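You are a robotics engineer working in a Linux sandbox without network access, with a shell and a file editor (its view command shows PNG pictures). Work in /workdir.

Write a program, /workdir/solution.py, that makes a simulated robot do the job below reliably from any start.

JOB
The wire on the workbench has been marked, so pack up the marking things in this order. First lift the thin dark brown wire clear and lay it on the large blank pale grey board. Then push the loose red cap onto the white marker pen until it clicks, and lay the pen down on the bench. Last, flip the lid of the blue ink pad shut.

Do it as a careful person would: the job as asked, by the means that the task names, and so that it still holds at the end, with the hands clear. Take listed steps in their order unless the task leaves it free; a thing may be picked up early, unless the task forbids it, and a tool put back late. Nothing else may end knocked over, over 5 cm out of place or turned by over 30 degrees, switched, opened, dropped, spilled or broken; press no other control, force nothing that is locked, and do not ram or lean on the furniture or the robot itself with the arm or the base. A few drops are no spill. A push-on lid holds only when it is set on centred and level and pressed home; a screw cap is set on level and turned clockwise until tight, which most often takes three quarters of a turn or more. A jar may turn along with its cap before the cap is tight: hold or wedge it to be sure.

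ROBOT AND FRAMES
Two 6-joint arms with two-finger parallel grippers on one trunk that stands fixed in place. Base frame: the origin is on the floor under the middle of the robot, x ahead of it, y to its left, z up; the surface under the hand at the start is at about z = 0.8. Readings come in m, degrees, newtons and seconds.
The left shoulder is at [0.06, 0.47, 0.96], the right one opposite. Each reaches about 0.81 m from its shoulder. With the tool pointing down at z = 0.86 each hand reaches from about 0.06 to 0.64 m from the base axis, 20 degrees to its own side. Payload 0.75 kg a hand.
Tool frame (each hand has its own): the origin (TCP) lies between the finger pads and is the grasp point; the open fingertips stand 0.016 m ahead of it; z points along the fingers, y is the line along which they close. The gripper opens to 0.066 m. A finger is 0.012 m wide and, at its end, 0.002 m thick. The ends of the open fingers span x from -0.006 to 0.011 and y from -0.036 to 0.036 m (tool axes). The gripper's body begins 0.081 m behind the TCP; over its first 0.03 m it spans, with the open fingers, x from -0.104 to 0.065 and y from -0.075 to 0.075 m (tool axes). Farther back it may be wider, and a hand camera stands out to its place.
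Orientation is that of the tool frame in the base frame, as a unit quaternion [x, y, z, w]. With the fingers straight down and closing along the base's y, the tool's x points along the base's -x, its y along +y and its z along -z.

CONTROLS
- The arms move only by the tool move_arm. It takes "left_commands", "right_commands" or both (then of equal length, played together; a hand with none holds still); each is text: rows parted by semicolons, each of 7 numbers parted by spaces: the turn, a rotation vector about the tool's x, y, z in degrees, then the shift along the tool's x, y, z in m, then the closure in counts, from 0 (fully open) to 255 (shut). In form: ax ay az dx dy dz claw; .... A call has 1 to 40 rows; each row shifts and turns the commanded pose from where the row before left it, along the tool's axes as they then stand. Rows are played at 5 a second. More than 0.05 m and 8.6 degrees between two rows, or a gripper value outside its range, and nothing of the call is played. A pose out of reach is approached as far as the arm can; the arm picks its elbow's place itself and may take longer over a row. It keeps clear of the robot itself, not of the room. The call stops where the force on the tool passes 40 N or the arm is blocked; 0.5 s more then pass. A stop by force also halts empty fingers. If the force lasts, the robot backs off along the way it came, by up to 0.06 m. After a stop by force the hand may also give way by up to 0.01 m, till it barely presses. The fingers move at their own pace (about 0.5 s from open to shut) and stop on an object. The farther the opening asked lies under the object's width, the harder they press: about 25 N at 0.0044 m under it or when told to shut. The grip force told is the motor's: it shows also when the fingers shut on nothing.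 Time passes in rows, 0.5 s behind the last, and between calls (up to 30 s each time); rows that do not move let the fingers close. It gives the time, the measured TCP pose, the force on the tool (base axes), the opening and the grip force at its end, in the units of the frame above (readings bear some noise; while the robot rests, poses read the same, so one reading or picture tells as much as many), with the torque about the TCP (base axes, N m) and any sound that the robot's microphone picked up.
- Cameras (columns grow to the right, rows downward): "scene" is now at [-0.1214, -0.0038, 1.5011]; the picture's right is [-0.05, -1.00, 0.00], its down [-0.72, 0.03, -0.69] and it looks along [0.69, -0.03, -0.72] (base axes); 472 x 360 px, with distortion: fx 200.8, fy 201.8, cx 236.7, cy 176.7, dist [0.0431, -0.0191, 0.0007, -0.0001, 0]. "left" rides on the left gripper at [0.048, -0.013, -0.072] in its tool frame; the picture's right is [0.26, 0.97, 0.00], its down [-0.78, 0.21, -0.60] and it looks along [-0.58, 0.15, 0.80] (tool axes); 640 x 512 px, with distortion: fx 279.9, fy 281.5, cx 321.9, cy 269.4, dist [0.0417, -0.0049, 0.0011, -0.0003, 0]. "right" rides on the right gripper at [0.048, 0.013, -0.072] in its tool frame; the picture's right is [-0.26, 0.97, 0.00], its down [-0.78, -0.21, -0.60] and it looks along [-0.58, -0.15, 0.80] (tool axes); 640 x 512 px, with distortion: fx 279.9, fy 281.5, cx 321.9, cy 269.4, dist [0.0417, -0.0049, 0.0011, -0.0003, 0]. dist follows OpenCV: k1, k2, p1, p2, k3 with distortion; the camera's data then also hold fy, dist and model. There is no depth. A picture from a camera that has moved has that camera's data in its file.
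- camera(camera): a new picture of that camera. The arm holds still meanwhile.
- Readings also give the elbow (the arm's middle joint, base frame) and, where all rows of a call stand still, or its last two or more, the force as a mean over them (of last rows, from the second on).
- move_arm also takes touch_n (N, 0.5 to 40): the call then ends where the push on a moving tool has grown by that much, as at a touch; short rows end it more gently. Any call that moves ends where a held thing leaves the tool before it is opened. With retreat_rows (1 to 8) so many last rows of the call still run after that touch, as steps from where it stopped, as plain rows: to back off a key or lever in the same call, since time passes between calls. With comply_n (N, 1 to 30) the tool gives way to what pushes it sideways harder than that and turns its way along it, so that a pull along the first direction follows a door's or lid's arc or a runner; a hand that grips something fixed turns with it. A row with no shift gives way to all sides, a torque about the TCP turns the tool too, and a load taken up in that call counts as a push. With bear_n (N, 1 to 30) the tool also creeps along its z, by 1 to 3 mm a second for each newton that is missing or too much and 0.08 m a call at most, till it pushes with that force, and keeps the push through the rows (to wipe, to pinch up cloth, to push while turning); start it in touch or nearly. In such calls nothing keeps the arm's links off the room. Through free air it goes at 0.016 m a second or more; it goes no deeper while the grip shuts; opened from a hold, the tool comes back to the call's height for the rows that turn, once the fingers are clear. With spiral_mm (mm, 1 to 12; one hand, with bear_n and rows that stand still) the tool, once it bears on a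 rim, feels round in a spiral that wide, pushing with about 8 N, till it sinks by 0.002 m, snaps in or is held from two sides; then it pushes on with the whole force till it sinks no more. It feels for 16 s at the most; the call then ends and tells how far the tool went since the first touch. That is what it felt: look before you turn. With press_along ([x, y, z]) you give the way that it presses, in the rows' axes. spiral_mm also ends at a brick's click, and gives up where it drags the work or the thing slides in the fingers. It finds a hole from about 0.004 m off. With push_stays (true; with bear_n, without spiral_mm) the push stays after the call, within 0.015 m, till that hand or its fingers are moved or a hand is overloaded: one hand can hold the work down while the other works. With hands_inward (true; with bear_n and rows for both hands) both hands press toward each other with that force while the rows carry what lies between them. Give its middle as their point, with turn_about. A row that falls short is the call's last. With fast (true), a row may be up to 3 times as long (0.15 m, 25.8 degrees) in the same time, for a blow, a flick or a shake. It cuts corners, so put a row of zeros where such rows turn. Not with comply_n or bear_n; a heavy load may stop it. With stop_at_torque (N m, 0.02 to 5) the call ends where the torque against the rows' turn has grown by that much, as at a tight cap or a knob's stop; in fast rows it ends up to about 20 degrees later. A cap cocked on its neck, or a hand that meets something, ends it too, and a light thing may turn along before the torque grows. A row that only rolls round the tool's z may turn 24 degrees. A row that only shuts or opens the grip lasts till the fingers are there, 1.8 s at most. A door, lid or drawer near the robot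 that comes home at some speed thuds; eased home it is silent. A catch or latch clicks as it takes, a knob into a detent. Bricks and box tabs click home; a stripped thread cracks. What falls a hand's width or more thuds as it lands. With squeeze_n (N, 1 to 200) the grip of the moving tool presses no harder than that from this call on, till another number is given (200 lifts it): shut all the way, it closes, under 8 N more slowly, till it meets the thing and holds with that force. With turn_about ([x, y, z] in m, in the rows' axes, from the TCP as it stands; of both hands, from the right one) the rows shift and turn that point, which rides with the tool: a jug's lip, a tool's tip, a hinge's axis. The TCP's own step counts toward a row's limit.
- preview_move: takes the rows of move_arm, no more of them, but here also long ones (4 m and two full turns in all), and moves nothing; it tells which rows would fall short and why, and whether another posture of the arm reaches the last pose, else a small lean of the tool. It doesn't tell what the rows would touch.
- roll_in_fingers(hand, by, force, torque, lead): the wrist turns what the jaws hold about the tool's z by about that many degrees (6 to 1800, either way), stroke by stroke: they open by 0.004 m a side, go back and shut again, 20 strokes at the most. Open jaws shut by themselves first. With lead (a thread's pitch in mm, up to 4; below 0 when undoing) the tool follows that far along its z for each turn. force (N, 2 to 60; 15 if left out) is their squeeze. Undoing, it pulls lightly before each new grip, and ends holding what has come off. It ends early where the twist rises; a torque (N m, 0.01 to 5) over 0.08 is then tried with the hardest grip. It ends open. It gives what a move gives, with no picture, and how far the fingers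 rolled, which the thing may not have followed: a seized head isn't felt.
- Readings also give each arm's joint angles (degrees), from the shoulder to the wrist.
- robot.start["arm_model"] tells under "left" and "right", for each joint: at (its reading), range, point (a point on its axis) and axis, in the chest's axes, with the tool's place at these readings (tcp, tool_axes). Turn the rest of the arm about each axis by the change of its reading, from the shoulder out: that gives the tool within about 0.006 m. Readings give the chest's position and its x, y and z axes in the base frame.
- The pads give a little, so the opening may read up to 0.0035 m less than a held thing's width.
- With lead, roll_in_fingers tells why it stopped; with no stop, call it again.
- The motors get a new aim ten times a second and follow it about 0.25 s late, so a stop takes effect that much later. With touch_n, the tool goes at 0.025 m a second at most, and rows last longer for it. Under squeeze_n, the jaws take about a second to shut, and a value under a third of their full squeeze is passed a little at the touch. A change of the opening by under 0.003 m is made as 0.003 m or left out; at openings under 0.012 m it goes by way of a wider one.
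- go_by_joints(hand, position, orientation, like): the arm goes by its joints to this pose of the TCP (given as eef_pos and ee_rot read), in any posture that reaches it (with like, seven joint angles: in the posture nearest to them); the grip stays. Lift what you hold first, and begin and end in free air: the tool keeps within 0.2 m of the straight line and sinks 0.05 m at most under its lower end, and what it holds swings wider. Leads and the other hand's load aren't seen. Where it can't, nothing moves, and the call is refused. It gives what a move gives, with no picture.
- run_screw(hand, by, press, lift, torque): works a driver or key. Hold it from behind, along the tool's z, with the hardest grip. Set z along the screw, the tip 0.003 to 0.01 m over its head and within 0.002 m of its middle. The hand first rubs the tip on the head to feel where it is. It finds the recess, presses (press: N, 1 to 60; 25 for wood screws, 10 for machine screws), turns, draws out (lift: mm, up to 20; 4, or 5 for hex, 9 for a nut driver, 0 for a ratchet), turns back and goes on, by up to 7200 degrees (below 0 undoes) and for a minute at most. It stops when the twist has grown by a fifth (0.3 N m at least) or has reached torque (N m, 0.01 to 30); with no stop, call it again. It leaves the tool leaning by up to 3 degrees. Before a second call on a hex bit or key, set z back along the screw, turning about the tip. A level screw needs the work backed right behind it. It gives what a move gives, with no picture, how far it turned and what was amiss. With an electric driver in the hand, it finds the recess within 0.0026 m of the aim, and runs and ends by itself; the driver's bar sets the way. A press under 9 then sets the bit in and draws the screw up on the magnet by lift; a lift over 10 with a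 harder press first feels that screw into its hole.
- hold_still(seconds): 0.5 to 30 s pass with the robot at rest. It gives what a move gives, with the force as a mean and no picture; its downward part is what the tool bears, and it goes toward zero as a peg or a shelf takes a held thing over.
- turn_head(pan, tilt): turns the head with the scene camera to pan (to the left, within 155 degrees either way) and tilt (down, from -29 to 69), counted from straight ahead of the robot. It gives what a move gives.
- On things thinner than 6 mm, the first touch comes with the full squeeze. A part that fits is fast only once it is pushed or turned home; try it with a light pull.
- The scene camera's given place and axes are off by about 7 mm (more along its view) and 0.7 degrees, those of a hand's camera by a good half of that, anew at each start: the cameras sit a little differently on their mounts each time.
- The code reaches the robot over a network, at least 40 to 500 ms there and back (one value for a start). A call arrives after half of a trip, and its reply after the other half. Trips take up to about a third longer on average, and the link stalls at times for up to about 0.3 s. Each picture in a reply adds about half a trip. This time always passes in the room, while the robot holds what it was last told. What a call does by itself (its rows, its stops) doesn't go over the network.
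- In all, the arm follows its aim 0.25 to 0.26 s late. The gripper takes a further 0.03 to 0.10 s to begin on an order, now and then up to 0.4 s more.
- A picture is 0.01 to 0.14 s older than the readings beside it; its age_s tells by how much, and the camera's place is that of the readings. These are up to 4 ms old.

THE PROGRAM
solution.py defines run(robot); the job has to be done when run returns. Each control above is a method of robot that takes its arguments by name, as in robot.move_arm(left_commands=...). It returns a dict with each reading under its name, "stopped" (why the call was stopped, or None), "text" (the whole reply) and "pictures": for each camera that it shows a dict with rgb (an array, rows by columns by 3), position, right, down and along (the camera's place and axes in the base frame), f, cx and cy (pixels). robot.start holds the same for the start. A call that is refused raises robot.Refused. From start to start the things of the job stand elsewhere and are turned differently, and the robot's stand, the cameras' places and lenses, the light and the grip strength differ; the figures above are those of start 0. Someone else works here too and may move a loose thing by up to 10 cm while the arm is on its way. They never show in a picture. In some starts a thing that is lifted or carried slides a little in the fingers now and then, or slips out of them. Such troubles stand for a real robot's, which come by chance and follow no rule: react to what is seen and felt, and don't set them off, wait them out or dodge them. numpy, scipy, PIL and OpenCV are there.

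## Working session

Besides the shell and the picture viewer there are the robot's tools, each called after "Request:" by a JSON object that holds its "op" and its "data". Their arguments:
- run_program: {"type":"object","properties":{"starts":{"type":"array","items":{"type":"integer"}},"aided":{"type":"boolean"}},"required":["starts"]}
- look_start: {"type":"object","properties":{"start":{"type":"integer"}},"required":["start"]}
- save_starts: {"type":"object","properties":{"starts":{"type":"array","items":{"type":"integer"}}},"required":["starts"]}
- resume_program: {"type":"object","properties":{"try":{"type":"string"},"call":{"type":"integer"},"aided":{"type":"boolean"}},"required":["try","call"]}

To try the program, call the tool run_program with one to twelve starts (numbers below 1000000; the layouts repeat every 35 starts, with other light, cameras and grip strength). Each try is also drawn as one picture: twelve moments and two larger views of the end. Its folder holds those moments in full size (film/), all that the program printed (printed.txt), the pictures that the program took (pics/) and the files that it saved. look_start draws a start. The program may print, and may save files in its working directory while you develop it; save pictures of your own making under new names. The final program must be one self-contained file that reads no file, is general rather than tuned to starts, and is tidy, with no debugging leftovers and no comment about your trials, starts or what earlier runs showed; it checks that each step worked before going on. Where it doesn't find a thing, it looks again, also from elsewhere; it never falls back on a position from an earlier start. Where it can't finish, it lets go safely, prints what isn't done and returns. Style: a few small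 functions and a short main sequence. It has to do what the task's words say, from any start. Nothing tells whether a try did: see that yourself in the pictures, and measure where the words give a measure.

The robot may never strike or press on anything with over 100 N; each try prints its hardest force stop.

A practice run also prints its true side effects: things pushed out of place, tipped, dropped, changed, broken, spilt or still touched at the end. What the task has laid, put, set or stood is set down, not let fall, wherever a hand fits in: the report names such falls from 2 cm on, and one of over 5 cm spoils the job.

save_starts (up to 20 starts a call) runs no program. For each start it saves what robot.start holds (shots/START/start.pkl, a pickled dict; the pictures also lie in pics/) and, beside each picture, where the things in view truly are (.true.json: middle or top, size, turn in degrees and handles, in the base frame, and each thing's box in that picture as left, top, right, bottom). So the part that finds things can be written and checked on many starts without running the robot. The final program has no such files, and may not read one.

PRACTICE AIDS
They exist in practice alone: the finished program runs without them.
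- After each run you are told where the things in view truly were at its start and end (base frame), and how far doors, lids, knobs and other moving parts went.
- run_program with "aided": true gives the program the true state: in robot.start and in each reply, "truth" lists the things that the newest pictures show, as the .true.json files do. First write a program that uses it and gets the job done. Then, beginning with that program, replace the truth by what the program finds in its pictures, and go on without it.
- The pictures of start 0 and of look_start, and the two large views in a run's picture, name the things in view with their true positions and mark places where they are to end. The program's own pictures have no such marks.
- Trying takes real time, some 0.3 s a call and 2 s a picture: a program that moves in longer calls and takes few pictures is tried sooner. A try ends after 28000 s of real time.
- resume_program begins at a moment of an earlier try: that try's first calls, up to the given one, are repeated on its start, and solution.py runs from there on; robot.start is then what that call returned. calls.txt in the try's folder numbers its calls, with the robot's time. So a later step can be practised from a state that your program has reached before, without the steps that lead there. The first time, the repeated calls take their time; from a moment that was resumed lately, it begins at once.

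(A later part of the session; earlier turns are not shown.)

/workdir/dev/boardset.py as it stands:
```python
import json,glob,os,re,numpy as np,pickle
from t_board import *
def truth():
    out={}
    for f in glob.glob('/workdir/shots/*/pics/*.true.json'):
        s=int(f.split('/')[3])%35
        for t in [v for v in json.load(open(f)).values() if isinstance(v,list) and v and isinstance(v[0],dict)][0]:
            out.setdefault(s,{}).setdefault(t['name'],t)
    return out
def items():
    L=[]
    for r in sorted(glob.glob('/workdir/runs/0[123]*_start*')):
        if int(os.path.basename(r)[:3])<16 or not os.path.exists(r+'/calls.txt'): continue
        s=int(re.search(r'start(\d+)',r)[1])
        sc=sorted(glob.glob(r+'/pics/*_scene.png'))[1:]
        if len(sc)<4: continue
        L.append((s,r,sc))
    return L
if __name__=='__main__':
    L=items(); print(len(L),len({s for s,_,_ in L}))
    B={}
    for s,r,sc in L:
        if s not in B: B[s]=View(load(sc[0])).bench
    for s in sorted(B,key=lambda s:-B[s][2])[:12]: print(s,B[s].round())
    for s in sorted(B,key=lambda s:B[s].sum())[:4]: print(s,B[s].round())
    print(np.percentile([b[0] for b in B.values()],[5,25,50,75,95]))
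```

```bash
cd /workdir && ls && wc -l src/*.py && cat src/c_find.py
```

```text
dev
old
pics
runs
shots
solution.py
src
start0
  109 src/a_core.py
  242 src/b_vision.py
  259 src/c_find.py
  173 src/d_hand.py
  145 src/e_take.py
   95 src/f_wire.py
  303 src/g_cap.py
   99 src/h_lid.py
 1425 total


# ---------------------------------------------------------------- finding the things

def disc(diameter):
    return cv2.getStructuringElement(cv2.MORPH_ELLIPSE, (int(diameter / CELL) | 1,) * 2)


def bar_mean(image, degrees, length, width, aside=0.0):
    """Mean of a plan over a bar round each cell."""
    cells = int(np.hypot(length, width + 2 * abs(aside)) / CELL / 2) + 1
    offsets = (np.moveaxis(np.mgrid[-cells:cells + 1, -cells:cells + 1], 0, -1)) * CELL
    inside = ((abs(offsets @ heading(degrees)[:2]) <= length / 2)
              & (abs(offsets @ heading(degrees + 90)[:2] - aside) <= width / 2))
    return cv2.filter2D(np.float32(image), -1, np.float32(inside / inside.sum()), borderType=cv2.BORDER_CONSTANT)


def best_bar(score, degrees):
    """Score, place and heading of the best cell, given a function from heading to a plan of scores."""
    peaks = [(scores.max(), scores.argmax(), d) for d in degrees for scores in [score(d)]]
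    value, cell, d = max(peaks)
    return value, GRID.reshape(-1, 3)[cell], d


def find_board(view):
    """How clearly the view shows the board, by the step in blueness along its four edges, and the board's pose."""
    def edges(degrees):
        sides = [(degrees + 90 * k, BOARD_HALF[k % 2], BOARD_HALF[1 - k % 2]) for k in range(4)]
        return np.mean([bar_mean(np.tanh(slope @ heading(d - 90)[:2]), d, 2 * half, 0.012, aside)
                        for d, half, aside in sides], axis=0)

    tone = view.plan(BENCH)
    pale = cv2.erode(np.uint8((tone.mean(-1) > -0.65) & (blueness(tone) < 0.38)), disc(0.014))
    slope = np.dstack(np.gradient(cv2.GaussianBlur(blueness(tone), (0, 0), 2)) * pale) / 0.008
    value, place, degrees = best_bar(edges, range(0, 180, 4))
    dbg('find_board', value, place, degrees, '@blank backing board')
    return value, Pose(place + (BENCH + 0.003) * UP, turn(UP, degrees))


def thin_lines(view):
    """Plans of how much darker than their light ground the thin lines are, and of where bench or board is bare."""
    tone = view.plan(BENCH + WIRE_RADIUS)
    light = tone.mean(-1)
    ground = cv2.morphologyEx(light, cv2.MORPH_CLOSE, disc(0.022))
    clutter = np.uint8((ground < -0.85) | (is_blue(tone) > 0.9) | (abs(GRID[..., 1]) > 0.53))
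    clutter = cv2.dilate(cv2.morphologyEx(clutter, cv2.MORPH_OPEN, disc(0.01)), disc(0.018))
    return (ground - light) * (clutter == 0), (light > -0.4) & (abs(blueness(tone) - 0.1) < 0.27)


def spread(points):
    """The points' standard deviations along their main axes, and the first of those axes."""
    _, sizes, axes = np.linalg.svd(points - points.mean(0), full_matrices=False)
    return sizes / np.sqrt(len(points)), axes[0]


def thinned(points):
    """One point for each few millimetres."""
    _, cell = np.unique(np.round(points / 0.006), axis=0, return_inverse=True)
    return np.array([points[cell.ravel() == k].mean(0) for k in range(cell.max() + 1)])


def pieces(ridge, least):
    """The connected lines that are at least that dark, each as a mask."""
    crests = (ridge > least) & (ridge > 0.7 * cv2.dilate(ridge, disc(0.014)))
    labels, _ = ndimage.label(cv2.dilate(np.uint8(crests), disc(0.01)), np.ones((3, 3)))
    return [crests & (labels == k) for k in np.nonzero(np.bincount(labels[crests]) > 15)[0]]


def margin(board, points):
    """How far each point keeps inside the board's edges."""
    return np.min(BOARD_HALF - abs(board.inverse()(points)[:, :2]), axis=1)


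def find_wire(view, board=None):
    """Points along the longest, darkest thin line that is bent, has bare ground beside it and is on a given board."""
    ridge, bare = thin_lines(view)
    options = [(0.035, None)]
    for least in 0.08, 0.14, 0.25, 0.4:
        for cells in pieces(ridge, least):
            darkness = np.median(ridge[cells])
            points = thinned(GRID[cells & (ridge > 0.45 * darkness)] + (BENCH + WIRE_RADIUS) * UP)
            span, away = norm(np.ptp(points, axis=0)), cv2.distanceTransform(np.uint8(~cells), cv2.DIST_L2, 3) * CELL
            thin = 0.11 < span < WIRE_LENGTH and len(points) < 600 * span and least > 0.25 * min(darkness, 1)
            if thin and (board is None or margin(board, points).max() > 0.03):
                alone = ramp(bare[(away > 0.008) & (away < 0.02)].mean(), 0.6, 0.85)
                bent = ramp(spread(points)[0][1], 0.005, 0.013)
                options.append((span * min(darkness, 0.5) ** 0.5 * bent * alone, points))
                dbg('wire?', least, points.mean(0), span, darkness, len(points), alone, options[-1][0])
    return max(options, key=first)[1]


def track_wire(view, wire):
    """The wire's points moved a little, onto the parts of it that the view shows, and any new parts."""
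    ridge, _ = thin_lines(view)
    lines = cv2.GaussianBlur(np.float32(ramp(ridge, 0.25, 0.6)), (0, 0), 0.003 / CELL)
    shifts = box(*[np.arange(-0.04, 0.041, CELL)] * 2, [0])[:, None]
    options = []
    for degrees in range(-12, 13, 3):
        places = (wire - wire.mean(0)) @ turn(UP, degrees).T + wire.mean(0) + shifts
        scores = view.sample(lines, (places - GRID[0, 0])[..., 1::-1] / CELL).mean(1)
        options.append((scores.max(), places[scores.argmax()]))
    score, moved = max(options, key=first)
    dbg('track', score, moved.mean(0) - wire.mean(0))
    if score < 0.2:
        return None
    for cells in pieces(ridge, 0.5):
        points = thinned(GRID[cells] + (BENCH + WIRE_RADIUS) * UP)
        gaps = norm(points[:, None] - moved).min(1)
        if np.sum(gaps < 0.004) > 5:
            moved = np.vstack([moved, points[gaps > 0.012]])
    return moved


def find_barrel(view):
    """Score, place and heading of the best white bar with bare bench on both sides."""
    def barrel(degrees):
        beside = [bar_mean(busy, degrees, 0.09, 0.004, aside) for aside in (-0.015, 0.015)]
        return bar_mean(white, degrees, 0.09, 0.013) - np.maximum(*beside)

    tone = view.plan(BENCH + PEN_RADIUS)
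    light = tone.mean(-1) > -0.8
    blue = np.clip(blueness(tone), 0, 0.15)
    white = blue * light * (blueness(tone) < 0.36) * (abs(GRID[..., 1]) < 0.5)
    busy = cv2.erode(np.where(light, blue, 0.15), disc(0.01))
    return best_bar(barrel, range(0, 180, 6))


def find_pen(view, thing, toward):
    """The lying pen. Unless the view shows its tip well, it is taken to point roughly toward that way."""
    value, place, degrees = find_barrel(view)
    if value < 0.035:
        return None
    axis = heading(degrees) * np.copysign(1, heading(degrees) @ toward)
    ends = [Pose(place + (BENCH + PEN_RADIUS) * UP, swing(UP, way)) for way in (axis, -axis)]
    if not is_close(view, ends[0]):
        return ends[0].moved(0.012 * axis)
    guesses = [[end.moved(slide * end.z) for slide in (-0.005, 0.015, 0.035)] for end in ends]
    (score, pen), (other_score, other) = (best_fit(view, thing, some, slack=(0.015, 4.0)) for some in guesses)
    dbg('find_pen', score, other_score)
    if max(score, other_score) < 0.5:
        return None
    tip_shows = view.shows(view.pixels(other([[PEN_NIB * UP]]))).all()
    return other if tip_shows and other_score > score + 0.1 else pen


def is_capped(view, pen):
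    """Whether there is red, wider than the nib, at either end of the lying pen."""
    line = pen(box([0], [0], np.linspace(-0.1, 0.1, 41)))
    across = unit(np.cross(pen.z, view.pose.p - pen.p))
    return np.min([is_red(view.tone_at(line + k * across)) for k in (-0.004, 0.004)], axis=0).max() > 0.5


def blob(view, colour, z, least, most):
    """The largest patch of that colour over the bench with an area (square metres) in that range."""
    seam = int(0.006 * view.lens[0, 0] / max(view.pose.p[2] - BENCH, 0.2)) | 1
    mask = cv2.morphologyEx(np.uint8(colour(view.tone) > 0.5), cv2.MORPH_CLOSE, np.ones((seam + 2,) * 2))
    _, labels, stats, middles = cv2.connectedComponentsWithStats(mask)
    spots = view.at_height(middles, z)
    areas = stats[:, 4] * (view.pose.inverse()(spots)[:, 2] / view.lens[0, 0]) ** 2
    good = (areas > least) & (areas < most) & (abs(spots[:, 0] - 0.53) < 0.33) & (abs(spots[:, 1]) < 0.52)
    good[0] = False
    return ndimage.binary_fill_holes(labels == np.argmax(areas * good)) if good.any() else None


def centroid(mask):
    return np.argwhere(mask).mean(0)[::-1]


def match(view, mask, thing, pose):
    """Slide the thing level till its silhouette lies on the mask. Gives the overlap and the pose."""
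    middle = view.at_height(centroid(mask), pose.p[2])
    unseen = view.gripper & ~mask
    pose = Pose(middle, pose.R)
    for _ in range(3):
        shape = (view.silhouette(thing, pose) > 0) & ~unseen
        if not shape.any():
            return 0.0, pose
        overlap = (shape & mask).sum() / (shape | mask).sum()
        pose = pose.moved(middle - view.at_height(centroid(shape), pose.p[2]))
    return overlap, pose


def best_fit(view, thing, guesses, slack):
    """Score and pose for the guess that fits best, by its outline and by the colours of its parts."""
    def tried(guess):
        motion, (share,) = fit([(view, thing, guess)], guess, slack)
        pose = motion * guess
        tones = view.tone_at(pose([part.mean(0) for part, _ in thing]))
        return share + 0.1 * sum(colour(tone) for (_, colour), tone in zip(thing, tones)), pose

    return max(map(tried, guesses), key=first)


def is_close(view, pose):
    return norm(view.pose.p - pose.p) < 0.35


def find_cap(view):
    """The cap, standing or lying. Its mouth is taken to face away unless it is seen."""
    mask = blob(view, is_red, BENCH + 0.015, 1.5e-4, 2.5e-3)
    if mask is None:
        return None
    standing = match(view, mask, CAP, Pose((BENCH + CAP_HALF) * UP, np.eye(3)))[1]
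    if not is_close(view, standing):
        return standing
    toward = bearing(view.pose.p - standing.p)
    lying = max((match(view, mask, CAP, Pose((BENCH + CAP_RADIUS) * UP, swing(UP, heading(toward + d))))
                 for d in range(-90, 90, 12)), key=first)[1]
    score, cap = best_fit(view, CAP, [standing, lying], slack=(0.02, 4.0))
    if not stands(cap) and is_black(view.tone_at(cap([CAP_HALF * UP]))[0]) > 0.5:
        cap = Pose(cap.p, swing(UP, -cap.z))
    dbg('find_cap', score, cap, '@marker cap')
    return cap if score > 0.4 else None


def stands(cap):
    return abs(cap.z[2]) > 0.7


Pad = namedtuple("Pad", "pose lid")


def pad_patch(view):
    """The ink pad's mask, if it is seen, and the share of it that is bare felt."""
    mask = blob(view, is_blue, BENCH + 0.02, 1.5e-3, 0.025)
    return mask, 1.0 if mask is None else is_felt(view.tone[mask]).mean()


def find_pad(view, before, lids=None):
    """The ink pad, and which of these angles its lid stands at if it may have moved. In doubt it faces as before."""
    mask, felt = pad_patch(view)
    if mask is None:
        return None

    def tried(degrees, lid):
        overlap, pose = match(view, mask, ink_pad(lid), Pose(BENCH * UP, turn(UP, degrees)))
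        turned = before is not None and angle(before.pose.R[:, 0], pose.R[:, 0]) > 35
        return overlap - 0.08 * turned - felt * (lid == 0), Pad(pose, lid)

    lids = lids or [before.lid if before else LID_OPEN]
    _, pad = max((tried(degrees, lid) for degrees in range(0, 360, 10) for lid in lids), key=first)
    score, pad = max((tried(bearing(pad.pose.R[:, 0]) + d, pad.lid) for d in range(-6, 7, 2)), key=first)
    dbg('find_pad', score, felt, pad.pose, bearing(pad.pose.R[:, 0]), pad.lid, '@ink pad', '@ink pad lid')
    return pad if score > 0.5 else None


def pad_points(pad):
    """Points all over the ink pad and its lid."""
    base = box(np.linspace(-0.055, 0.055, 8), np.linspace(-0.036, 0.036, 5), [PAD_TOP])
    lid = box(np.linspace(-0.056, 0.056, 10), np.linspace(-LID_WIDTH, 0, 5), [0.006])
    return pad.pose(np.vstack([base, lid_pose(pad.lid)(lid)]))


def pad_gap(pad, points):
    """How far the points keep from the ink pad with its open lid, as seen from above. Below 0 they overlap."""
    if pad is None:
        return 1.0
    beyond = abs(pad.pose.inverse()(points)[:, :2] - [0, 0.017]) - [0.056, 0.053]
    return np.min(norm(np.maximum(beyond, 0)) + np.minimum(beyond.max(-1), 0))
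```

```bash
cd /workdir && cat dev/t_head.py && cat dev/t_sat.py && cat dev/build.py
```

```text
from boardset import *
import fallback_034 as O, final as N
from multiprocessing import Pool
cv2.setNumThreads(1)
TR=truth()
def job(a):
    s,f=a; p=load(f); T=TR[s%35]; out=[s]
    for M in O,N:
        v=M.View(p); val,place,d=M.find_barrel(v)
        out+=[val,1000*norm(place[:2]-[.012,0]-T['marker pen']['centre'][:2])]
    v=N.View(p); w=N.find_wire(v); c=N.find_cap(v)
    out+=[np.nan if w is None else 1000*norm(w.mean(0)[:2]-T['brown wire']['centre'][:2]), np.nan if c is None else 1000*norm(c.p[:2]-T['marker cap']['centre'][:2])]
    return out
if __name__=='__main__':
    J={}
    for s,r,sc in items()+[(s,0,sorted(glob.glob('../runs/042_start%d/pics/*scene.png'%s))[1:]) for s in (1039,1048,1113,1125)]: J.setdefault(s,sc[0])
    R=np.array(Pool(2).map(job,list(J.items())))
    np.set_printoptions(suppress=True,linewidth=150)
    print(len(R)); print(np.nanpercentile(R[:,1:],[0,50,100],axis=0).round(3)); print(R[(R[:,4]>30)|~(R[:,5]<45)|~(R[:,6]<35)|(R[:,3]<.06)].round(3))
import sys,glob,pickle,importlib,numpy as np,cv2
from multiprocessing import Pool
from scipy.spatial.transform import Rotation
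import fallback_034 as O, final as N
cv2.setNumThreads(1)
def view(M,f,top=0):
    d=pickle.load(open(f,'rb')); p=dict(d['pic'])
    if top: p['rgb']=np.clip(p['rgb']*(top/O.View(p).bench[2]),0,254).astype(np.uint8)
    v=M.View(p); side=f.split('/')[-1].split('_')[1]
    if side!='scene':
        s=d['state']; v.pose=M.Pose(np.array(s[side+'_eef_pos']),Rotation.from_quat(s[side+'_ee_rot']).as_matrix())*M.Pose(*d['rig'][side]['mount'])
    return v
def pics(r,*keys):
    L=open(r+'/log.txt').read().splitlines()
    return [glob.glob(r+'/%03d_*.pkl'%int(l.split()[2]))[0] for l in L if ' PIC ' in l and all(k in l for k in keys)]
def job(a):
    f,top=a; ref=O.find_pen(view(O,f),O.PEN,O.heading(180)); out=[]
    for M in O,N:
        p=M.find_pen(view(M,f,top),M.PEN,M.heading(180))
        out.append(np.nan if p is None else 1000*O.norm(p.p-ref.p)+O.angle(p.z,ref.z))
    return out
if __name__=='__main__':
    r='../runs/042_start1113'
    for f in pics(r,'take_pen',' right ','home_in/look')[:12]:
        v=view(N,f); p=N.find_pen(v,N.PEN,N.heading(180)); print(f[-21:-18],v.bench.round(),round(N.find_barrel(v)[0],3),p and (p.p.round(3),round(N.bearing(p.z))))
    if len(sys.argv)>1:
      R=sorted(glob.glob('../runs/031_*'))[:int(sys.argv[1])]
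      for name,keys,k in ('head',('take_pen',' scene '),0),('far',('take_pen',' right '),0),('near',('take_pen',' right '),-1):
        for top in 0,245,275:
            Q=np.array(Pool(2).map(job,[(pics(r,*keys)[k],top) for r in R]))
            print(name,top,'old',np.round(Q[:,0]),'new',np.round(Q[:,1]))
import glob,sys,re
src=''.join(open(f).read() for f in sorted(glob.glob('/workdir/src/*.py')))
open('/workdir/dev/main.py','w').write(src+open('/workdir/dev/extra.txt').read())
clean=''.join(l for l in src.splitlines(True) if not l.strip().startswith('dbg('))
open('/workdir/dev/final.py','w').write(clean)
```

```bash
cd /workdir/dev && grep -n "def find_barrel" -A16 fallback_034.py && cat boardset.py && cat ../src/a_core.py ../src/b_vision.py
```

```text
458:def find_barrel(view):
459-    """Score, place and heading of the best white bar with bare bench on both sides."""
460-    def barrel(degrees):
461-        beside = [bar_mean(busy, degrees, 0.09, 0.008, aside) for aside in (-0.02, 0.02)]
462-        return bar_mean(white, degrees, 0.09, 0.013) - np.maximum(*beside)
463-
464-    tone = view.plan(BENCH + PEN_RADIUS)
465-    light = tone.mean(-1) > -0.8
466-    blue = np.clip(blueness(tone), 0, 0.15)
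467-    white = blue * light * (blueness(tone) < 0.36) * (abs(GRID[..., 1]) < 0.5)
468-    busy = np.where(light, blue, 0.15)
469-    return best_bar(barrel, range(0, 180, 6))
470-
471-
472-def find_pen(view, thing, toward):
473-    """The lying pen. Unless the view shows its tip well, it is taken to point roughly toward that way."""
474-    value, place, degrees = find_barrel(view)
import json,glob,os,re,numpy as np,pickle
from t_board import *
def truth():
    out={}
    for f in glob.glob('/workdir/shots/*/pics/*.true.json'):
        s=int(f.split('/')[3])%35
        for t in [v for v in json.load(open(f)).values() if isinstance(v,list) and v and isinstance(v[0],dict)][0]:
            out.setdefault(s,{}).setdefault(t['name'],t)
    return out
def items():
    L=[]
    for r in sorted(glob.glob('/workdir/runs/0[123]*_start*')):
        if int(os.path.basename(r)[:3])<16 or not os.path.exists(r+'/calls.txt'): continue
        s=int(re.search(r'start(\d+)',r)[1])
        sc=sorted(glob.glob(r+'/pics/*_scene.png'))[1:]
        if len(sc)<4: continue
        L.append((s,r,sc))
    return L
if __name__=='__main__':
    L=items(); print(len(L),len({s for s,_,_ in L}))
    B={}
    for s,r,sc in L:
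        if s not in B: B[s]=View(load(sc[0])).bench
    for s in sorted(B,key=lambda s:-B[s][2])[:12]: print(s,B[s].round())
    for s in sorted(B,key=lambda s:B[s].sum())[:4]: print(s,B[s].round())
    print(np.percentile([b[0] for b in B.values()],[5,25,50,75,95]))
"""Pack up the marking things: wire onto the board, cap onto the pen, ink pad shut.

Each thing is found from the head's camera and then, closely, from the camera of the hand that goes for it.
The left hand moves the wire and holds the cap; the right hand holds the pen and shuts the lid.
Lengths are in metres and angles in degrees. The main sequence is run, at the end.
"""
from collections import namedtuple
from contextlib import suppress

import cv2
import numpy as np
from scipy import ndimage
from scipy.spatial.transform import Rotation

UP = np.array([0.0, 0.0, 1.0])
BENCH = 0.8
SHOULDER = {"left": np.array([0.06, 0.47, 0.96]), "right": np.array([0.06, -0.47, 0.96])}
UPPER_ARM, FOREARM, WRIST = 0.306, 0.3, 0.2
FINGERTIP, JAWS = 0.016, 0.066


class Failed(Exception):
    """A step can't be finished."""


class Slipped(Exception):
    """A held thing has left the fingers."""

    def __init__(self, name):
        super().__init__(f"the {name} is not in the fingers")


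# ---------------------------------------------------------------- geometry

class Pose(namedtuple("Pose", "p R")):
    """A place p and the axes R (as columns) of a tool or a thing."""

    def __call__(self, points):
        return np.asarray(points) @ self.R.T + self.p

    def __mul__(self, other):
        return Pose(self(other.p), self.R @ other.R)

    def inverse(self):
        return Pose(-self.R.T @ self.p, self.R.T)

    def moved(self, shift):
        return Pose(self.p + shift, self.R)

    @property
    def z(self):
        return self.R[:, 2]


IDENTITY = Pose(np.zeros(3), np.eye(3))


def first(option):
    return option[0]


def norm(v):
    return np.linalg.norm(v, axis=-1)


def unit(v):
    return np.asarray(v, float) / np.expand_dims(norm(v) + 1e-12, -1)


def heading(degrees):
    return np.array([np.cos(np.radians(degrees)), np.sin(np.radians(degrees)), 0.0])


def bearing(v):
    return np.degrees(np.arctan2(v[1], v[0]))


def angle(a, b):
    return np.degrees(np.arccos(np.clip(unit(a) @ unit(b), -1, 1)))


def twist(a, b, axis):
    """The angle from a to b round the axis."""
    return np.degrees(np.arctan2(np.cross(a, b) @ axis, a @ b - (a @ axis) * (b @ axis)))


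def turn(axis, degrees):
    return Rotation.from_rotvec(unit(axis) * np.radians(degrees)).as_matrix()


def swing(a, b):
    """The least rotation that takes direction a to direction b."""
    return turn(np.cross(a, b) + [1e-9, 0, 0], angle(a, b))


def attitude(head, lean=0.0):
    """Tool axes: fingers down, camera looking toward head, fingers leaning that way by lean."""
    ahead = heading(head)
    across = np.cross(UP, ahead)
    return turn(across, -lean) @ np.column_stack([-ahead, across, -UP])


def box(xs, ys, zs):
    return np.array([(x, y, z) for x in xs for y in ys for z in zs], float)


def lathe(*profile):
    """Corner points of a convex turned part, from (place along z, radius) pairs."""
    return np.array([r * heading(a) + z * UP for z, r in profile for a in range(0, 360, 9)])


# ---------------------------------------------------------------- pictures

def ramp(x, low, high):
    return np.clip((x - low) / (high - low), 0, 1)


def blueness(tone):
    return tone[..., 2] - tone[..., 0]


def redness(tone):
    return tone[..., 0] - tone[..., 1] - np.maximum(tone[..., 1] - tone[..., 2], 0)


def is_red(tone):
    return ramp(redness(tone), 0.15, 0.45)


def is_pink(tone):
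    return ramp(redness(tone), 0.08, 0.25)


def is_white(tone):
    return ramp(blueness(tone), 0.02, 0.12) * ramp(tone.mean(-1), -1.4, -0.9)


def is_pale(tone):
    return ramp(blueness(tone), -0.35, -0.15) * ramp(tone.mean(-1), -1.5, -1.1)


def is_dark(tone):
    return ramp(-tone.max(-1), 0.45, 0.8)


def is_black(tone):
    return ramp(-tone.max(-1), 0.9, 1.4)


def is_blue(tone):
    least = np.interp(tone[..., 2], [-1.4, -0.7, -0.2, 0.0], [0.32, 0.17, 0.17, 0.35])
    return ramp(tone[..., 2] - tone[..., :2].max(-1) - least, -0.06, 0.06) * (tone[..., 0] < -0.3)


def is_felt(tone):
    return is_blue(tone) * ramp(-tone[..., 2], 0.35, 0.5) * ramp(tone[..., 0] - tone[..., 1], -0.22, -0.14)


# A thing is a list of convex parts, each with a test of its colour.
PEN_RADIUS, PEN_SHOULDER, PEN_NIB = 0.00905, 0.0338, 0.061
PEN = [(lathe((-0.061, 0.008), (-0.06, PEN_RADIUS), (PEN_SHOULDER, PEN_RADIUS)), is_white),
       (lathe((PEN_SHOULDER, 0.00585), (0.0494, 0.00585), (0.0533, 0.0032)), is_white),
       (lathe((0.0533, 0.00195), (0.059, 0.00195), (0.06, 0.0017), (0.0607, 0.001)), is_pink)]
HELD_PEN = [(part, is_pale if colour is is_white else colour) for part, colour in PEN]
CAP_RADIUS, CAP_HALF = 0.009, 0.02
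CAP = [(lathe((-CAP_HALF, CAP_RADIUS), (CAP_HALF - 0.001, CAP_RADIUS), (CAP_HALF, 0.008)), is_red),
       (lathe((-CAP_HALF, 0.0064)), is_black)]
SEATED = Pose((PEN_SHOULDER + CAP_HALF) * UP, np.eye(3))
CAPPED_PEN = [PEN[0], (SEATED(CAP[0][0]), is_red)]
TIPS = [(np.vstack([box([-0.0025, 0.008], [side * 0.033, side * 0.035], [FINGERTIP]),
                    box([-0.004, 0.012], [side * 0.033, side * 0.0475], [-0.008])]), is_dark) for side in (-1, 1)]
BOARD_HALF = np.array([0.17, 0.132])
WIRE_RADIUS, WIRE_LENGTH = 0.003, 0.28
HINGE, LID_WIDTH, LID_OPEN, PAD_TOP = np.array([0.0, 0.036, 0.008]), 0.074, 110, 0.016
LID = box([-0.056, 0.056], [-LID_WIDTH, 0.001], [0, PAD_TOP - HINGE[2]])


def lid_pose(degrees):
    return Pose(HINGE, turn([-1, 0, 0], degrees))


def ink_pad(degrees):
    return [(box([-0.055, 0.055], [-0.036, 0.036], [0, 0.012]), is_blue), (lid_pose(degrees)(LID), is_blue)]


CELL = 0.002
GRID = np.array([box([x], np.arange(-0.58, 0.6, CELL), [0]) for x in np.arange(0.16, 0.88, CELL)])


class View:
    """A picture with its camera. Its tones are log colours relative to the bench's colour."""

    def __init__(self, picture):
        axes = np.column_stack([picture["right"], picture["down"], picture["along"]])
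        self.pose = Pose(np.array(picture["position"]), Rotation.from_matrix(axes).as_matrix())
        self.lens = np.array([[picture["f"], 0, picture["cx"]],
                              [0, picture.get("fy", picture["f"]), picture["cy"]], [0, 0, 1]])
        self.dist = np.array(picture.get("dist", np.zeros(5)), float)
        self.rgb = cv2.GaussianBlur(picture["rgb"].astype(np.float32), (0, 0), 0.6)
        self.bench = self.bench_colour()
        self.tone = self.tones(self.rgb)
        self.gripper = self.tone.max(-1) < -1.1
        self.hidden = np.zeros(self.rgb.shape[:2], np.uint8)

    def bench_colour(self):
        height, width = self.rgb.shape[:2]
        pixels = box(range(0, width, 8), range(0, height, 8), [0])[:, :2]
        spots = self.at_height(pixels, BENCH)
        on_bench = (abs(spots[:, 0] - 0.56) < 0.3) & (abs(spots[:, 1]) < 0.45)
        colours = self.sample(self.rgb, pixels[None])[0][on_bench | (on_bench.sum() < 50)]
        colours = colours[colours.sum(1) >= 0.7 * np.percentile(colours.sum(1), 95)]
        colours = colours[colours[:, 2] <= max(240, np.percentile(colours[:, 2], 2))]
        warmth = (colours[:, 0] + 8) / (colours[:, 2] + 8)
        return np.median(colours[warmth >= np.percentile(warmth, 90) - 0.1], axis=0)

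    def tones(self, rgb):
        return np.log((rgb + 8) / (self.bench + 8))

    def pixels(self, points):
        local = self.pose.inverse()(points)
        flat = local[..., :2] / np.maximum(local[..., 2:], 1e-4)
        r2 = np.minimum(norm(flat)[..., None] ** 2, 3.0)
        k1, k2, p1, p2, k3 = self.dist
        flat = flat * (1 + r2 * (k1 + r2 * (k2 + r2 * k3)) + 2 * (flat @ [[p2], [p1]]).clip(-0.1, 0.1)) + r2 * [p2, p1]
        return (flat * self.lens.diagonal()[:2] + self.lens[:2, 2]).clip(-2e4, 2e4)

    def rays(self, pixels):
        flat = cv2.undistortPoints(np.reshape(pixels, (-1, 1, 2)).astype(float), self.lens, self.dist)
        return (np.c_[flat[:, 0], np.ones(len(flat))] @ self.pose.R.T).reshape(np.shape(pixels)[:-1] + (3,))

    def at_height(self, pixels, z):
        rays = self.rays(pixels)
        return self.pose.p + rays * (z - self.pose.p[2]) / np.minimum(rays[..., 2:], -0.01)

    def shows(self, pixels):
        return self.sample(1 - self.hidden, pixels) > 0

    @staticmethod
    def sample(image, pixels):
        return cv2.remap(image, pixels.astype(np.float32), None, cv2.INTER_LINEAR)

    def tone_at(self, points):
        return self.sample(self.tone, self.pixels(points)[None])[0]

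    def plan(self, z):
        """The tones as seen from straight above, on the GRID at height z."""
        return self.tones(self.sample(self.rgb, self.pixels(GRID + z * UP)))

    def silhouette(self, thing, pose):
        mask = np.zeros(self.rgb.shape[:2], np.uint8)
        for part, _ in thing:
            hull = cv2.convexHull(np.int32(8 * self.pixels(pose(part))))
            cv2.fillConvexPoly(mask, hull, 1, shift=3)
        return mask


def outline(view, part, pose):
    """Points on the part's outline in the view, with their outward directions in the picture."""
    corners = pose(part)
    hull = cv2.convexHull(np.float32(view.pixels(corners)), returnPoints=False)[:, 0]
    ring = view.pixels(corners[hull])
    sides = np.roll(ring, -1, 0) - ring
    lengths = norm(sides) + 1e-9
    run = np.r_[0, np.cumsum(lengths)]
    at = np.linspace(0, run[-1], int(np.clip(run[-1] / 2.5, 30, 300)), endpoint=False)
    side = np.searchsorted(run, at, side="right") - 1
    share = ((at - run[side]) / lengths[side])[:, None]
    points = corners[hull][side] * (1 - share) + corners[np.roll(hull, -1)][side] * share
    return points, unit(sides[side][:, ::-1] * [1, -1])


def edge_likeness(view, inside, outside, colour):
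    """How well the colours on the two sides of an edge suit a part of that colour."""
    shared = 0.7 if colour in (is_white, is_pale) else 0.95
    return colour(view.tones(inside)) * (1 - shared * colour(view.tones(outside)))


def find_edges(view, pixels, outward, colour, reach):
    """For each outline pixel: how far outward the thing's edge shows, and how clearly."""
    steps = np.arange(-reach - 2, reach + 2.1, 0.5)
    lines = pixels[:, None] + steps[:, None] * outward[:, None]
    along = outward[:, None, ::-1] * [1, -1]
    rgb = sum(view.sample(view.rgb, lines + k * along) for k in (-1, 0, 1)) / 3
    jump = rgb[:, 6:-2] - rgb[:, 2:-6]
    jump = norm(jump - 0.6 * jump.mean(-1, keepdims=True))
    peak = jump >= ndimage.maximum_filter1d(jump, 5, axis=1)
    clear = peak * np.tanh(jump / 15) * edge_likeness(view, rgb[:, :-8], rgb[:, 8:], colour)
    best = np.argmax(clear * np.exp(-(steps[4:-4] / reach) ** 2), axis=1).clip(1, jump.shape[1] - 2)
    rows = np.arange(len(best))
    before, top, after = (jump[rows, best + k] for k in (-1, 0, 1))
    fine = (0.25 * (after - before) / np.maximum(2 * top - before - after, 1e-3)).clip(-0.25, 0.25)
    return steps[4:-4][best] + fine, clear[rows, best]


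def outlines(view, thing, pose):
    """For each part: its colour, and the points of its outline that other parts don't cover, with their directions."""
    layers = [(norm(pose(part.mean(0)) - view.pose.p), colour, view.silhouette([(part, colour)], pose))
              for part, colour in thing]
    for (part, colour), (distance, _, _) in zip(thing, layers):
        points, outward = outline(view, part, pose)
        beside = (view.pixels(points) + 2 * outward)[None]
        covers = [view.sample(mask, beside)[0] for far, shade, mask in layers if far < distance or shade is colour]
        free = ~np.any(covers, axis=0)
        if free.any():
            yield colour, points[free], outward[free]


def evidence(view, thing, pose, shifts, reach):
    """For each shift of the thing: how much of its parts' outlines then lies within reach pixels of a fitting edge."""
    total = np.zeros(len(shifts))
    for colour, points, outward in outlines(view, thing, pose):
        some = np.linspace(0, len(points) - 1, 24).astype(int)
        sides = [view.pixels(points[some] + shifts[:, None]) + k * outward[some] for k in (-reach, reach)]
        inside, outside = (view.sample(view.rgb, side) for side in sides)
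        clear = np.tanh(norm(outside - inside) / 40) * edge_likeness(view, inside, outside, colour)
        total += (clear * view.shows(sides[0]) * view.shows(sides[1])).mean(1)
    return total


def edge_equations(view, thing, pose, reach):
    """Rows of: an outline point, its pixel shift per metre moved, the edge's offset there and its clarity."""
    found = [np.zeros((0, 8))]
    for colour, points, outward in outlines(view, thing, pose):
        pixels = view.pixels(points)
        slopes = [((view.pixels(points + 1e-5 * d) - pixels) * outward).sum(1) / 1e-5 for d in np.eye(3)]
        rows = np.column_stack([points, *slopes, *find_edges(view, pixels, outward, colour, reach)])
        found.append(rows[view.shows(np.array([pixels - 3 * outward, pixels + 3 * outward])).all(0)])
    return np.vstack(found)


def fit(seen, frame, slack, reaches=(10, 8, 6, 4, 3, 3, 2, 2)):
    """The motion that lays a thing's outline on the edges in a view, and the share of the outline found.

    seen lists the view, the thing and its pose. A second such entry is moved the opposite way.
    slack is the doubt, in m and degrees, along and round the axes of the frame.
    """
    weight = np.r_[np.ones(3) / slack[0], np.ones(3) / np.radians(slack[1])] ** 2
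    total, motion = np.zeros(6), IDENTITY
    for reach in reaches:
        found = [edge_equations(view, thing, move * pose, reach) * [1, 1, 1, sign, sign, sign, 1, 1]
                 for (view, thing, pose), move, sign in zip(seen, (motion, motion.inverse()), (1, -1))]
        rows = np.vstack(found)
        points, slopes, offsets, clarity = frame.inverse()(rows[:, :3]), rows[:, 3:6] @ frame.R, rows[:, 6], rows[:, 7]
        slopes, step = np.c_[slopes, np.cross(points, slopes)], np.zeros(6)
        for scale in np.geomspace(reach, max(0.15 * reach, 1.0), 6):
            trust = 0.3 * clarity / (1 + ((offsets - slopes @ step) / scale) ** 2) ** 2
            step = np.linalg.solve(slopes.T * trust @ slopes + np.diag(weight),
                                   slopes.T * trust @ offsets - weight * total)
        total += step
        motion = frame * Pose(total[:3], Rotation.from_rotvec(total[3:]).as_matrix()) * frame.inverse()
    return motion, [np.sum((abs(rows[:, 6]) < 1) & (rows[:, 7] > 0.15)) / max(len(rows), 20) for rows in found]
```

```bash
cd /workdir && cat src/d_hand.py src/e_take.py src/f_wire.py
```

```text
# ---------------------------------------------------------------- the arms

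HIGH, EMPTY = 0.96, 0.0012


def joints(side, pose):
    """The arm's joint angles for a tool pose, and how far its wrist is from the shoulder."""
    wrist = pose.p - WRIST * pose.z - SHOULDER[side]
    reach, yaw = norm(wrist), bearing(wrist)
    across = heading(yaw + 90)
    bend = np.arccos(min((UPPER_ARM ** 2 + reach ** 2 - FOREARM ** 2) / (2 * UPPER_ARM * reach), 1))
    upper = np.cos(bend) * unit(wrist) + np.sin(bend) * np.cross(unit(wrist), across)
    forearm = unit(wrist - UPPER_ARM * upper)
    hinge = unit(np.cross(forearm, pose.z))
    shoulder = twist(UP, upper, across) - 11.3
    sign = 1 if side == "right" else -1
    return [sign * yaw, shoulder, 0.0, twist(UP, forearm, across) - shoulder, sign * twist(across, hinge, forearm),
            angle(forearm, pose.z), sign * twist(hinge, pose.R[:, 1], pose.z)], reach


def strain(side, pose):
    """How near the arm comes to its limits: 0 at ease, about 1 at a limit."""
    (_, shoulder, _, _, roll, pitch, spin), reach = joints(side, pose)
    over = [(reach - 0.56) / 0.035, (0.24 - reach) / 0.06, (shoulder - 58) / 10, (abs(roll) - 90) / 40,
            (35 - pitch) / 20, (pitch - 112) / 12, (abs(spin) - 155) / 17]
    return np.sum(np.maximum(over, 0) ** 2)


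def hull(opening):
    """The gripper as boxes in the tool frame: their least and greatest corners."""
    half = opening / 2
    return np.array([[(-0.006, -half - 0.01, -0.004), (0.012, half + 0.01, FINGERTIP)],
                     [(-0.012, -half - 0.028, -0.04), (0.02, half + 0.028, -0.004)],
                     [(-0.025, -half - 0.045, -0.081), (0.03, half + 0.045, -0.04)],
                     [(-0.104, -0.04, -0.14), (0.07, 0.04, -0.075)],
                     [(-0.035, -0.075, -0.14), (0.04, 0.075, -0.081)]])


def skin(opening):
    return np.vstack([box(*np.linspace(low, high, 3).T) for low, high in hull(opening)])


def clearance(pose, opening, points):
    """How far the points stay from the gripper in that pose."""
    local = pose.inverse()(points)[:, None]
    low, high = hull(opening).transpose(1, 0, 2)
    beyond = np.maximum(low - local, local - high)
    return np.min(norm(np.maximum(beyond, 0)) + np.minimum(beyond.max(-1), 0), initial=1.0)


class Hand:
    """One arm with its gripper and its camera."""

    def __init__(self, rig, side):
        self.rig, self.side, self.claw = rig, side, 0
        self.mount, self.sureness = None, 0.3
        self.load, self.held = None, IDENTITY

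    @property
    def pose(self):
        place, quaternion = self.rig.state[self.side + "_eef_pos"], self.rig.state[self.side + "_ee_rot"]
        return Pose(np.array(place), Rotation.from_quat(quaternion).as_matrix())

    @property
    def opening(self):
        return self.rig.state[self.side + "_opening"]

    def play(self, steps, **options):
        """Play rows, each a turn and a shift in the tool's axes. Tells whether all of them ran."""
        for start in range(0, len(steps), 40):
            rows = [" ".join(f"{x:.5f}" for x in step) + f" {self.claw}" for step in steps[start:start + 40]]
            if self.rig.call("move_arm", **{self.side + "_commands": "; ".join(rows)}, **options)["stopped"]:
                return False
        return True

    def follow(self, way, pace=0.025, **options):
        """Go in straight lines through these poses, by at most pace metres a row."""
        here, steps = self.pose, []
        for there in way:
            spin = Rotation.from_matrix(here.R.T @ there.R).as_rotvec()
            count = int(max(norm(there.p - here.p) / pace, np.degrees(norm(spin)) / 7)) + 1
            for left in range(count, 0, -1):
                shift = here.inverse()(there.p) / left
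                steps.append(np.r_[np.degrees(spin) / count, shift])
                here = here * Pose(shift, Rotation.from_rotvec(spin / count).as_matrix())
        return self.play(steps, **options)

    def go(self, pose, pace=0.025, tries=1, within=0.0015):
        """Go to the pose; further tries make up for what the soft joints leave undone."""
        for _ in range(tries):
            if not self.follow([pose], pace):
                return False
            if norm(self.pose.p - pose.p) < within:
                break
        return True

    def rise(self, z):
        """Draw the hand back and up, at least to that height."""
        if self.pose.p[2] < z - 0.01:
            self.go(self.pose.moved((z - self.pose.p[2]) * (UP - self.pose.z * [0.7, 0.7, 0])))

    def travel(self, pose):
        """Go to a pose that may lie far off, high over the things on the bench."""
        if norm(pose.p - self.pose.p) > 0.05 or norm(pose.R - self.pose.R).max() > 0.35:
            self.rise(HIGH)
            over = pose.moved(max(HIGH - pose.p[2], 0) * UP)
            try:
                self.rig.call("go_by_joints", hand=self.side, position=over.p.tolist(),
                              orientation=Rotation.from_matrix(over.R).as_quat().tolist(),
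                              like=[float(a) for a in joints(self.side, over)[0]])
            except self.rig.robot.Refused:
                self.go(over)
        if norm(pose.p - self.pose.p) > 0.015 or norm(pose.R - self.pose.R).max() > 0.08:
            self.go(pose)

    def press(self, direction, force, rows=6):
        """Creep along the direction till the tool pushes with that force."""
        return self.play(np.zeros((rows, 6)), bear_n=force, press_along=(self.pose.R.T @ direction).tolist())

    def grip(self, opening):
        self.claw = int(round(255 * (1 - np.clip(opening / JAWS, 0, 1))))
        self.play(np.zeros((1, 6)))

    def take(self, name):
        self.grip(0)
        if self.opening < EMPTY:
            raise Slipped(name)
        self.load = name

    def let_go(self, opening):
        self.load = None
        self.grip(opening)

    def look(self):
        """A view from the hand. The open fingertips in it tell how the camera sits on its mount."""
        view = View(self.rig.picture(self.side))
        self.mount = self.mount or self.pose.inverse() * view.pose
        view.pose = self.pose * self.mount
        if self.opening > JAWS - 0.001 and self.sureness < 0.5:
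            motion, (share,) = fit([(view, TIPS, self.pose)], self.pose, (0.004, 0.4), (24, 20, 12, 6, 3, 2))
            dbg('mount', self.side, share, self.pose.inverse() * motion * self.pose)
            if share > self.sureness:
                view.pose = motion.inverse() * view.pose
                self.mount, self.sureness = self.pose.inverse() * view.pose, share
        return view


class Rig:
    """The robot, with its latest readings."""

    def __init__(self, robot):
        self.robot, self.state, self.heard = robot, dict(robot.start), ""
        self.left, self.right = Hand(self, "left"), Hand(self, "right")
        self.pad, self.pen_place, self.skew, self.capped = None, None, IDENTITY, False

    @property
    def obstacles(self):
        return pad_points(self.pad) if self.pad else np.zeros((0, 3))

    def call(self, control, **arguments):
        reply = getattr(self.robot, control)(**arguments)
        self.state.update(reply)
        self.heard += "".join(line for line in reply["text"].splitlines() if "heard" in line)
        for hand in self.left, self.right:
            if hand.load and hand.opening < EMPTY:
                lost, hand.load = hand.load, None
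                raise Slipped(lost)
        return reply

    def picture(self, camera):
        return self.call("camera", camera=camera)["pictures"][camera]


# ---------------------------------------------------------------- looking for things and taking them

PARK = {side: Pose(np.array([0.28, y, 1.02]), attitude(0)) for side, y in (("left", 0.5), ("right", -0.5))}
FAR, NEAR = 0.12, 0.04
TO_PAD = Pose(np.array([0.002, 0.0, 0.002]), np.eye(3))


def cramp(gap, least):
    return np.maximum(1 - gap / least, 0) ** 2


def hardship(side, pose, opening, obstacles):
    """The cost of a tool pose: strain, and nearness of the gripper to the bench and the obstacles."""
    body = pose(skin(opening)[54:])[:, 2].min() - BENCH
    return strain(side, pose) + cramp(body, 0.02) + cramp(clearance(pose, opening, obstacles), 0.015)


def easiest(hand, point, head, opening, lean=0, play=12):
    """Cost and pose of the easiest grasp at the point, with the tool facing about that way and leaning about so."""
    options, obstacles = [], hand.rig.obstacles
    for skew, tilt, _ in box(range(-45, 46, 15), range(-35, 55, 5), [0]):
        if abs(skew) < 1.5 * play:
            pose = Pose(point, attitude(head + skew, tilt)) * TO_PAD.inverse()
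            cost = hardship(hand.side, pose, opening, obstacles)
            options.append((cost + ((tilt - lean) / 50) ** 2 + (skew / play) ** 2, pose))
    return min(options, key=first)


def above(pose, height):
    return pose.moved(pose.z * height / pose.z[2])


def park(hand):
    hand.travel(PARK[hand.side])


def calibrate(hand):
    """Hold the open fingers over bare bench till the camera has seen them well."""
    side = np.sign(SHOULDER[hand.side][1])
    for x, y in (0.33, 0.2), (0.36, 0.1), (0.3, 0.3):
        if hand.sureness < 0.5:
            hand.travel(Pose(np.array([x, side * y, 0.97]), attitude(-side * 25)))
            hand.look()


def overview(rig):
    for hand in rig.left, rig.right:
        if not hand.load:
            park(hand)
    view = View(rig.picture("scene"))
    rig.pad = find_pad(view, rig.pad) or rig.pad
    return view


def look_round(hand, head_first=True):
    """One view after another, from the head and from the hand at several places."""
    if head_first:
        yield overview(hand.rig)
    for x, y in (0.3, 0.0), (0.3, 0.2), (0.3, -0.2), (0.25, 0.35), (0.25, -0.35):
        pose = Pose(np.array([x, y, 1.0]), attitude(0))
        if strain(hand.side, pose) < 3:
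            hand.travel(pose)
            yield hand.look()
    if not head_first:
        yield overview(hand.rig)


def search(hand, spot, name, head_first=True):
    """What spot finds in the first view that shows it."""
    for view in look_round(hand, head_first):
        found = spot(view)
        if found is not None:
            return found
    raise Failed(f"the {name} is not to be seen within reach")


def home_in(hand, spot, name):
    """Bring the open hand just over the grasp that spot finds, looking again on the way."""
    def in_reach(view):
        found = spot(view)
        return found if found is not None and strain(hand.side, found) < 8 else None

    hand.grip(JAWS)
    grasp, height, misses = search(hand, in_reach, name), FAR, 0
    for _ in range(12):
        if height == FAR:
            hand.travel(above(grasp, FAR).moved(0.025 * grasp.R[:, 0]))
        else:
            hand.go(above(grasp, NEAR), tries=2, within=0.004)
        seen = in_reach(hand.look())
        dbg('home_in', name, height, grasp, seen)
        if seen is None:
            if height == FAR:
                grasp, misses = search(hand, in_reach, name, head_first=misses % 2 == 0), misses + 1
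            height = FAR
            continue
        off = norm(seen.p - grasp.p) + 0.001 * angle(seen.R[:, 1], grasp.R[:, 1])
        if height == NEAR and off < 0.025:
            return seen
        grasp, height = seen, NEAR if off < 0.06 else FAR
    raise Failed(f"the hand doesn't get to the {name}")


def touch_down(hand, forces=(2, 4)):
    """Lower the tool till it sinks no more under each of these forces, then take the load off."""
    for force in forces:
        for _ in range(6):
            before = hand.pose.p[2]
            if not hand.press(-UP, force) or before - hand.pose.p[2] < 0.002:
                break
    hand.go(hand.pose.moved(0.002 * UP))


def pick_up(hand, grasp, opening, name):
    """Come down on a low thing till the fingertips rest on the bench, and grip it."""
    hand.grip(opening)
    hand.go(above(grasp, 0.008), pace=0.012, tries=2)
    touch_down(hand)
    hand.take(name)


def sidestep(rig, points):
    """A short level shift that takes these points clear of the ink pad, whose lid may overhang them."""
    shifts = box(np.arange(-0.02, 0.065, 0.01), np.arange(-0.06, 0.065, 0.01), [0])
    return min(shifts, key=lambda shift: 4 * cramp(pad_gap(rig.pad, points + shift), 0.04) + (norm(shift) / 0.06) ** 2)


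def lift(hand, points, height):
    """Lift the thing that lies along these points."""
    start, aside = hand.pose, sidestep(hand.rig, points)
    hand.follow([start.moved(shift) for shift in (0.012 * UP, 0.016 * UP + aside, height * UP + aside)], pace=0.012)


def put_down(hand, place, aside=0.0):
    """Set what the hand holds down with the tool at that place, coming down that far aside of it, and draw back."""
    hand.travel(place.moved(0.1 * UP + aside))
    for shift in aside, 0.0:
        hand.go(place.moved(0.015 * UP + shift), pace=0.012, tries=2, within=0.004)
    touch_down(hand)
    hand.let_go(0.024)
    hand.grip(0.04)
    hand.go(hand.pose.moved(0.09 * UP), pace=0.012)
    hand.grip(JAWS)


# ---------------------------------------------------------------- the wire

CLEAR = 0.55


def locate_board(hand):
    """The board in the first view that shows it clearly, or else in the clearest one."""
    best = (0.35, None)
    for view in look_round(hand):
        best = max(best, find_board(view), key=first)
        if best[0] > CLEAR:
            break
    if best[1] is None:
        raise Failed("the board is not to be seen")
    return best[1]


def pinch(hand, wire):
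    """The best grasp across the wire: near its middle, where it is straight, and below the hand once that is near."""
    options, is_near = [], hand.pose.p[2] < BENCH + 0.08
    for point in wire[np.unique(np.round(wire / 0.012), axis=0, return_index=True)[1]]:
        piece = wire[norm(wire - point) < 0.02]
        if len(piece) > 4:
            sizes, along = spread(piece)
            point = wire[norm(wire - point) < 0.007].mean(0)
            outward = bearing(along * (along @ (point - SHOULDER[hand.side])))
            cost, pose = easiest(hand, point * [1, 1, 0] + (BENCH + FINGERTIP) * UP, outward, 0.035, play=5)
            cost += (norm(point - wire.mean(0)) / 0.04) ** 2 + (sizes[1] / 0.006) ** 2
            options.append((cost + is_near * (norm(hand.pose.inverse()(point)[:2]) / 0.02) ** 2, pose))
    return min(options, key=first)[1]


def take_wire(hand):
    """Take the wire and lift it clear.

    Gives the tool's pose and the wire's points as it was taken, and how far from there it seemed to be from afar.
    """
    def spot(view):
        nonlocal wire, from_afar
        if wire is None:
            wire = from_afar = find_wire(view)
        else:
            wire = track_wire(view, wire)
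        dbg('wire', None if wire is None else wire.mean(0), '@brown wire')
        return None if wire is None else pinch(hand, wire)

    wire = from_afar = None
    pick_up(hand, home_in(hand, spot, "wire"), 0.035, "wire")
    taken = hand.pose
    lift(hand, wire, 0.13)
    return taken, wire, (from_afar - wire[:len(from_afar)]).mean(0)


def plan_laying(hand, taken, wire, board):
    """The tool's pose that has the wire in the middle of the board, even if it has rolled over in the fingers."""
    wire = np.vstack([wire, taken(taken.inverse()(wire) * [1, -1, 1])])
    middle = np.r_[cv2.minEnclosingCircle(np.float32(1000 * wire[:, :2]))[0], 1000 * BENCH] / 1000
    head, lean = bearing(taken.R[:, 1]) - 90, twist(taken.z, -UP, taken.R[:, 1])
    options = []
    for degrees in range(-90, 91, 10):
        move = Pose(board.p, turn(UP, degrees)) * IDENTITY.moved(-middle)
        cost, pose = easiest(hand, move(taken(TO_PAD.p)), head + degrees, 0.035, lean, play=5)
        options.append((cost + 3 * cramp(margin(board, move(wire)).min(), 0.06) + (degrees / 150) ** 2, pose))
    dbg('laying', head, lean, *min(options, key=first))
    return min(options, key=first)[1]


def wire_margin(hand):
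    """How far the wire keeps inside the board's edges."""
    board = locate_board(hand)
    wire = search(hand, lambda view: find_wire(view, board), "wire")
    dbg('laid', margin(board, wire).min(), '@brown wire')
    return margin(board, wire).min()


def move_wire(rig):
    """Lay the wire on the board. Tells whether it lies there."""
    hand = rig.left
    board = locate_board(hand)
    taken, wire, error = take_wire(hand)
    for _ in range(3):
        place = plan_laying(hand, taken, wire, board.moved(-0.7 * error.clip(-0.025, 0.025)))
        hand.go(place.moved(0.12 * UP))
        before, (_, board) = board, max((CLEAR, board), find_board(View(rig.picture("scene"))), key=first)
        dbg('board', before, board, '@blank backing board')
        if norm(board.p - before.p) < 0.02:
            break
    hand.go(place.moved(0.012 * UP), pace=0.012, tries=2, within=0.005)
    touch_down(hand)
    hand.let_go(0.012)
    hand.grip(0.035)
    hand.go(hand.pose.moved(0.06 * UP), pace=0.012)
    return wire_margin(hand) > 0.008
```

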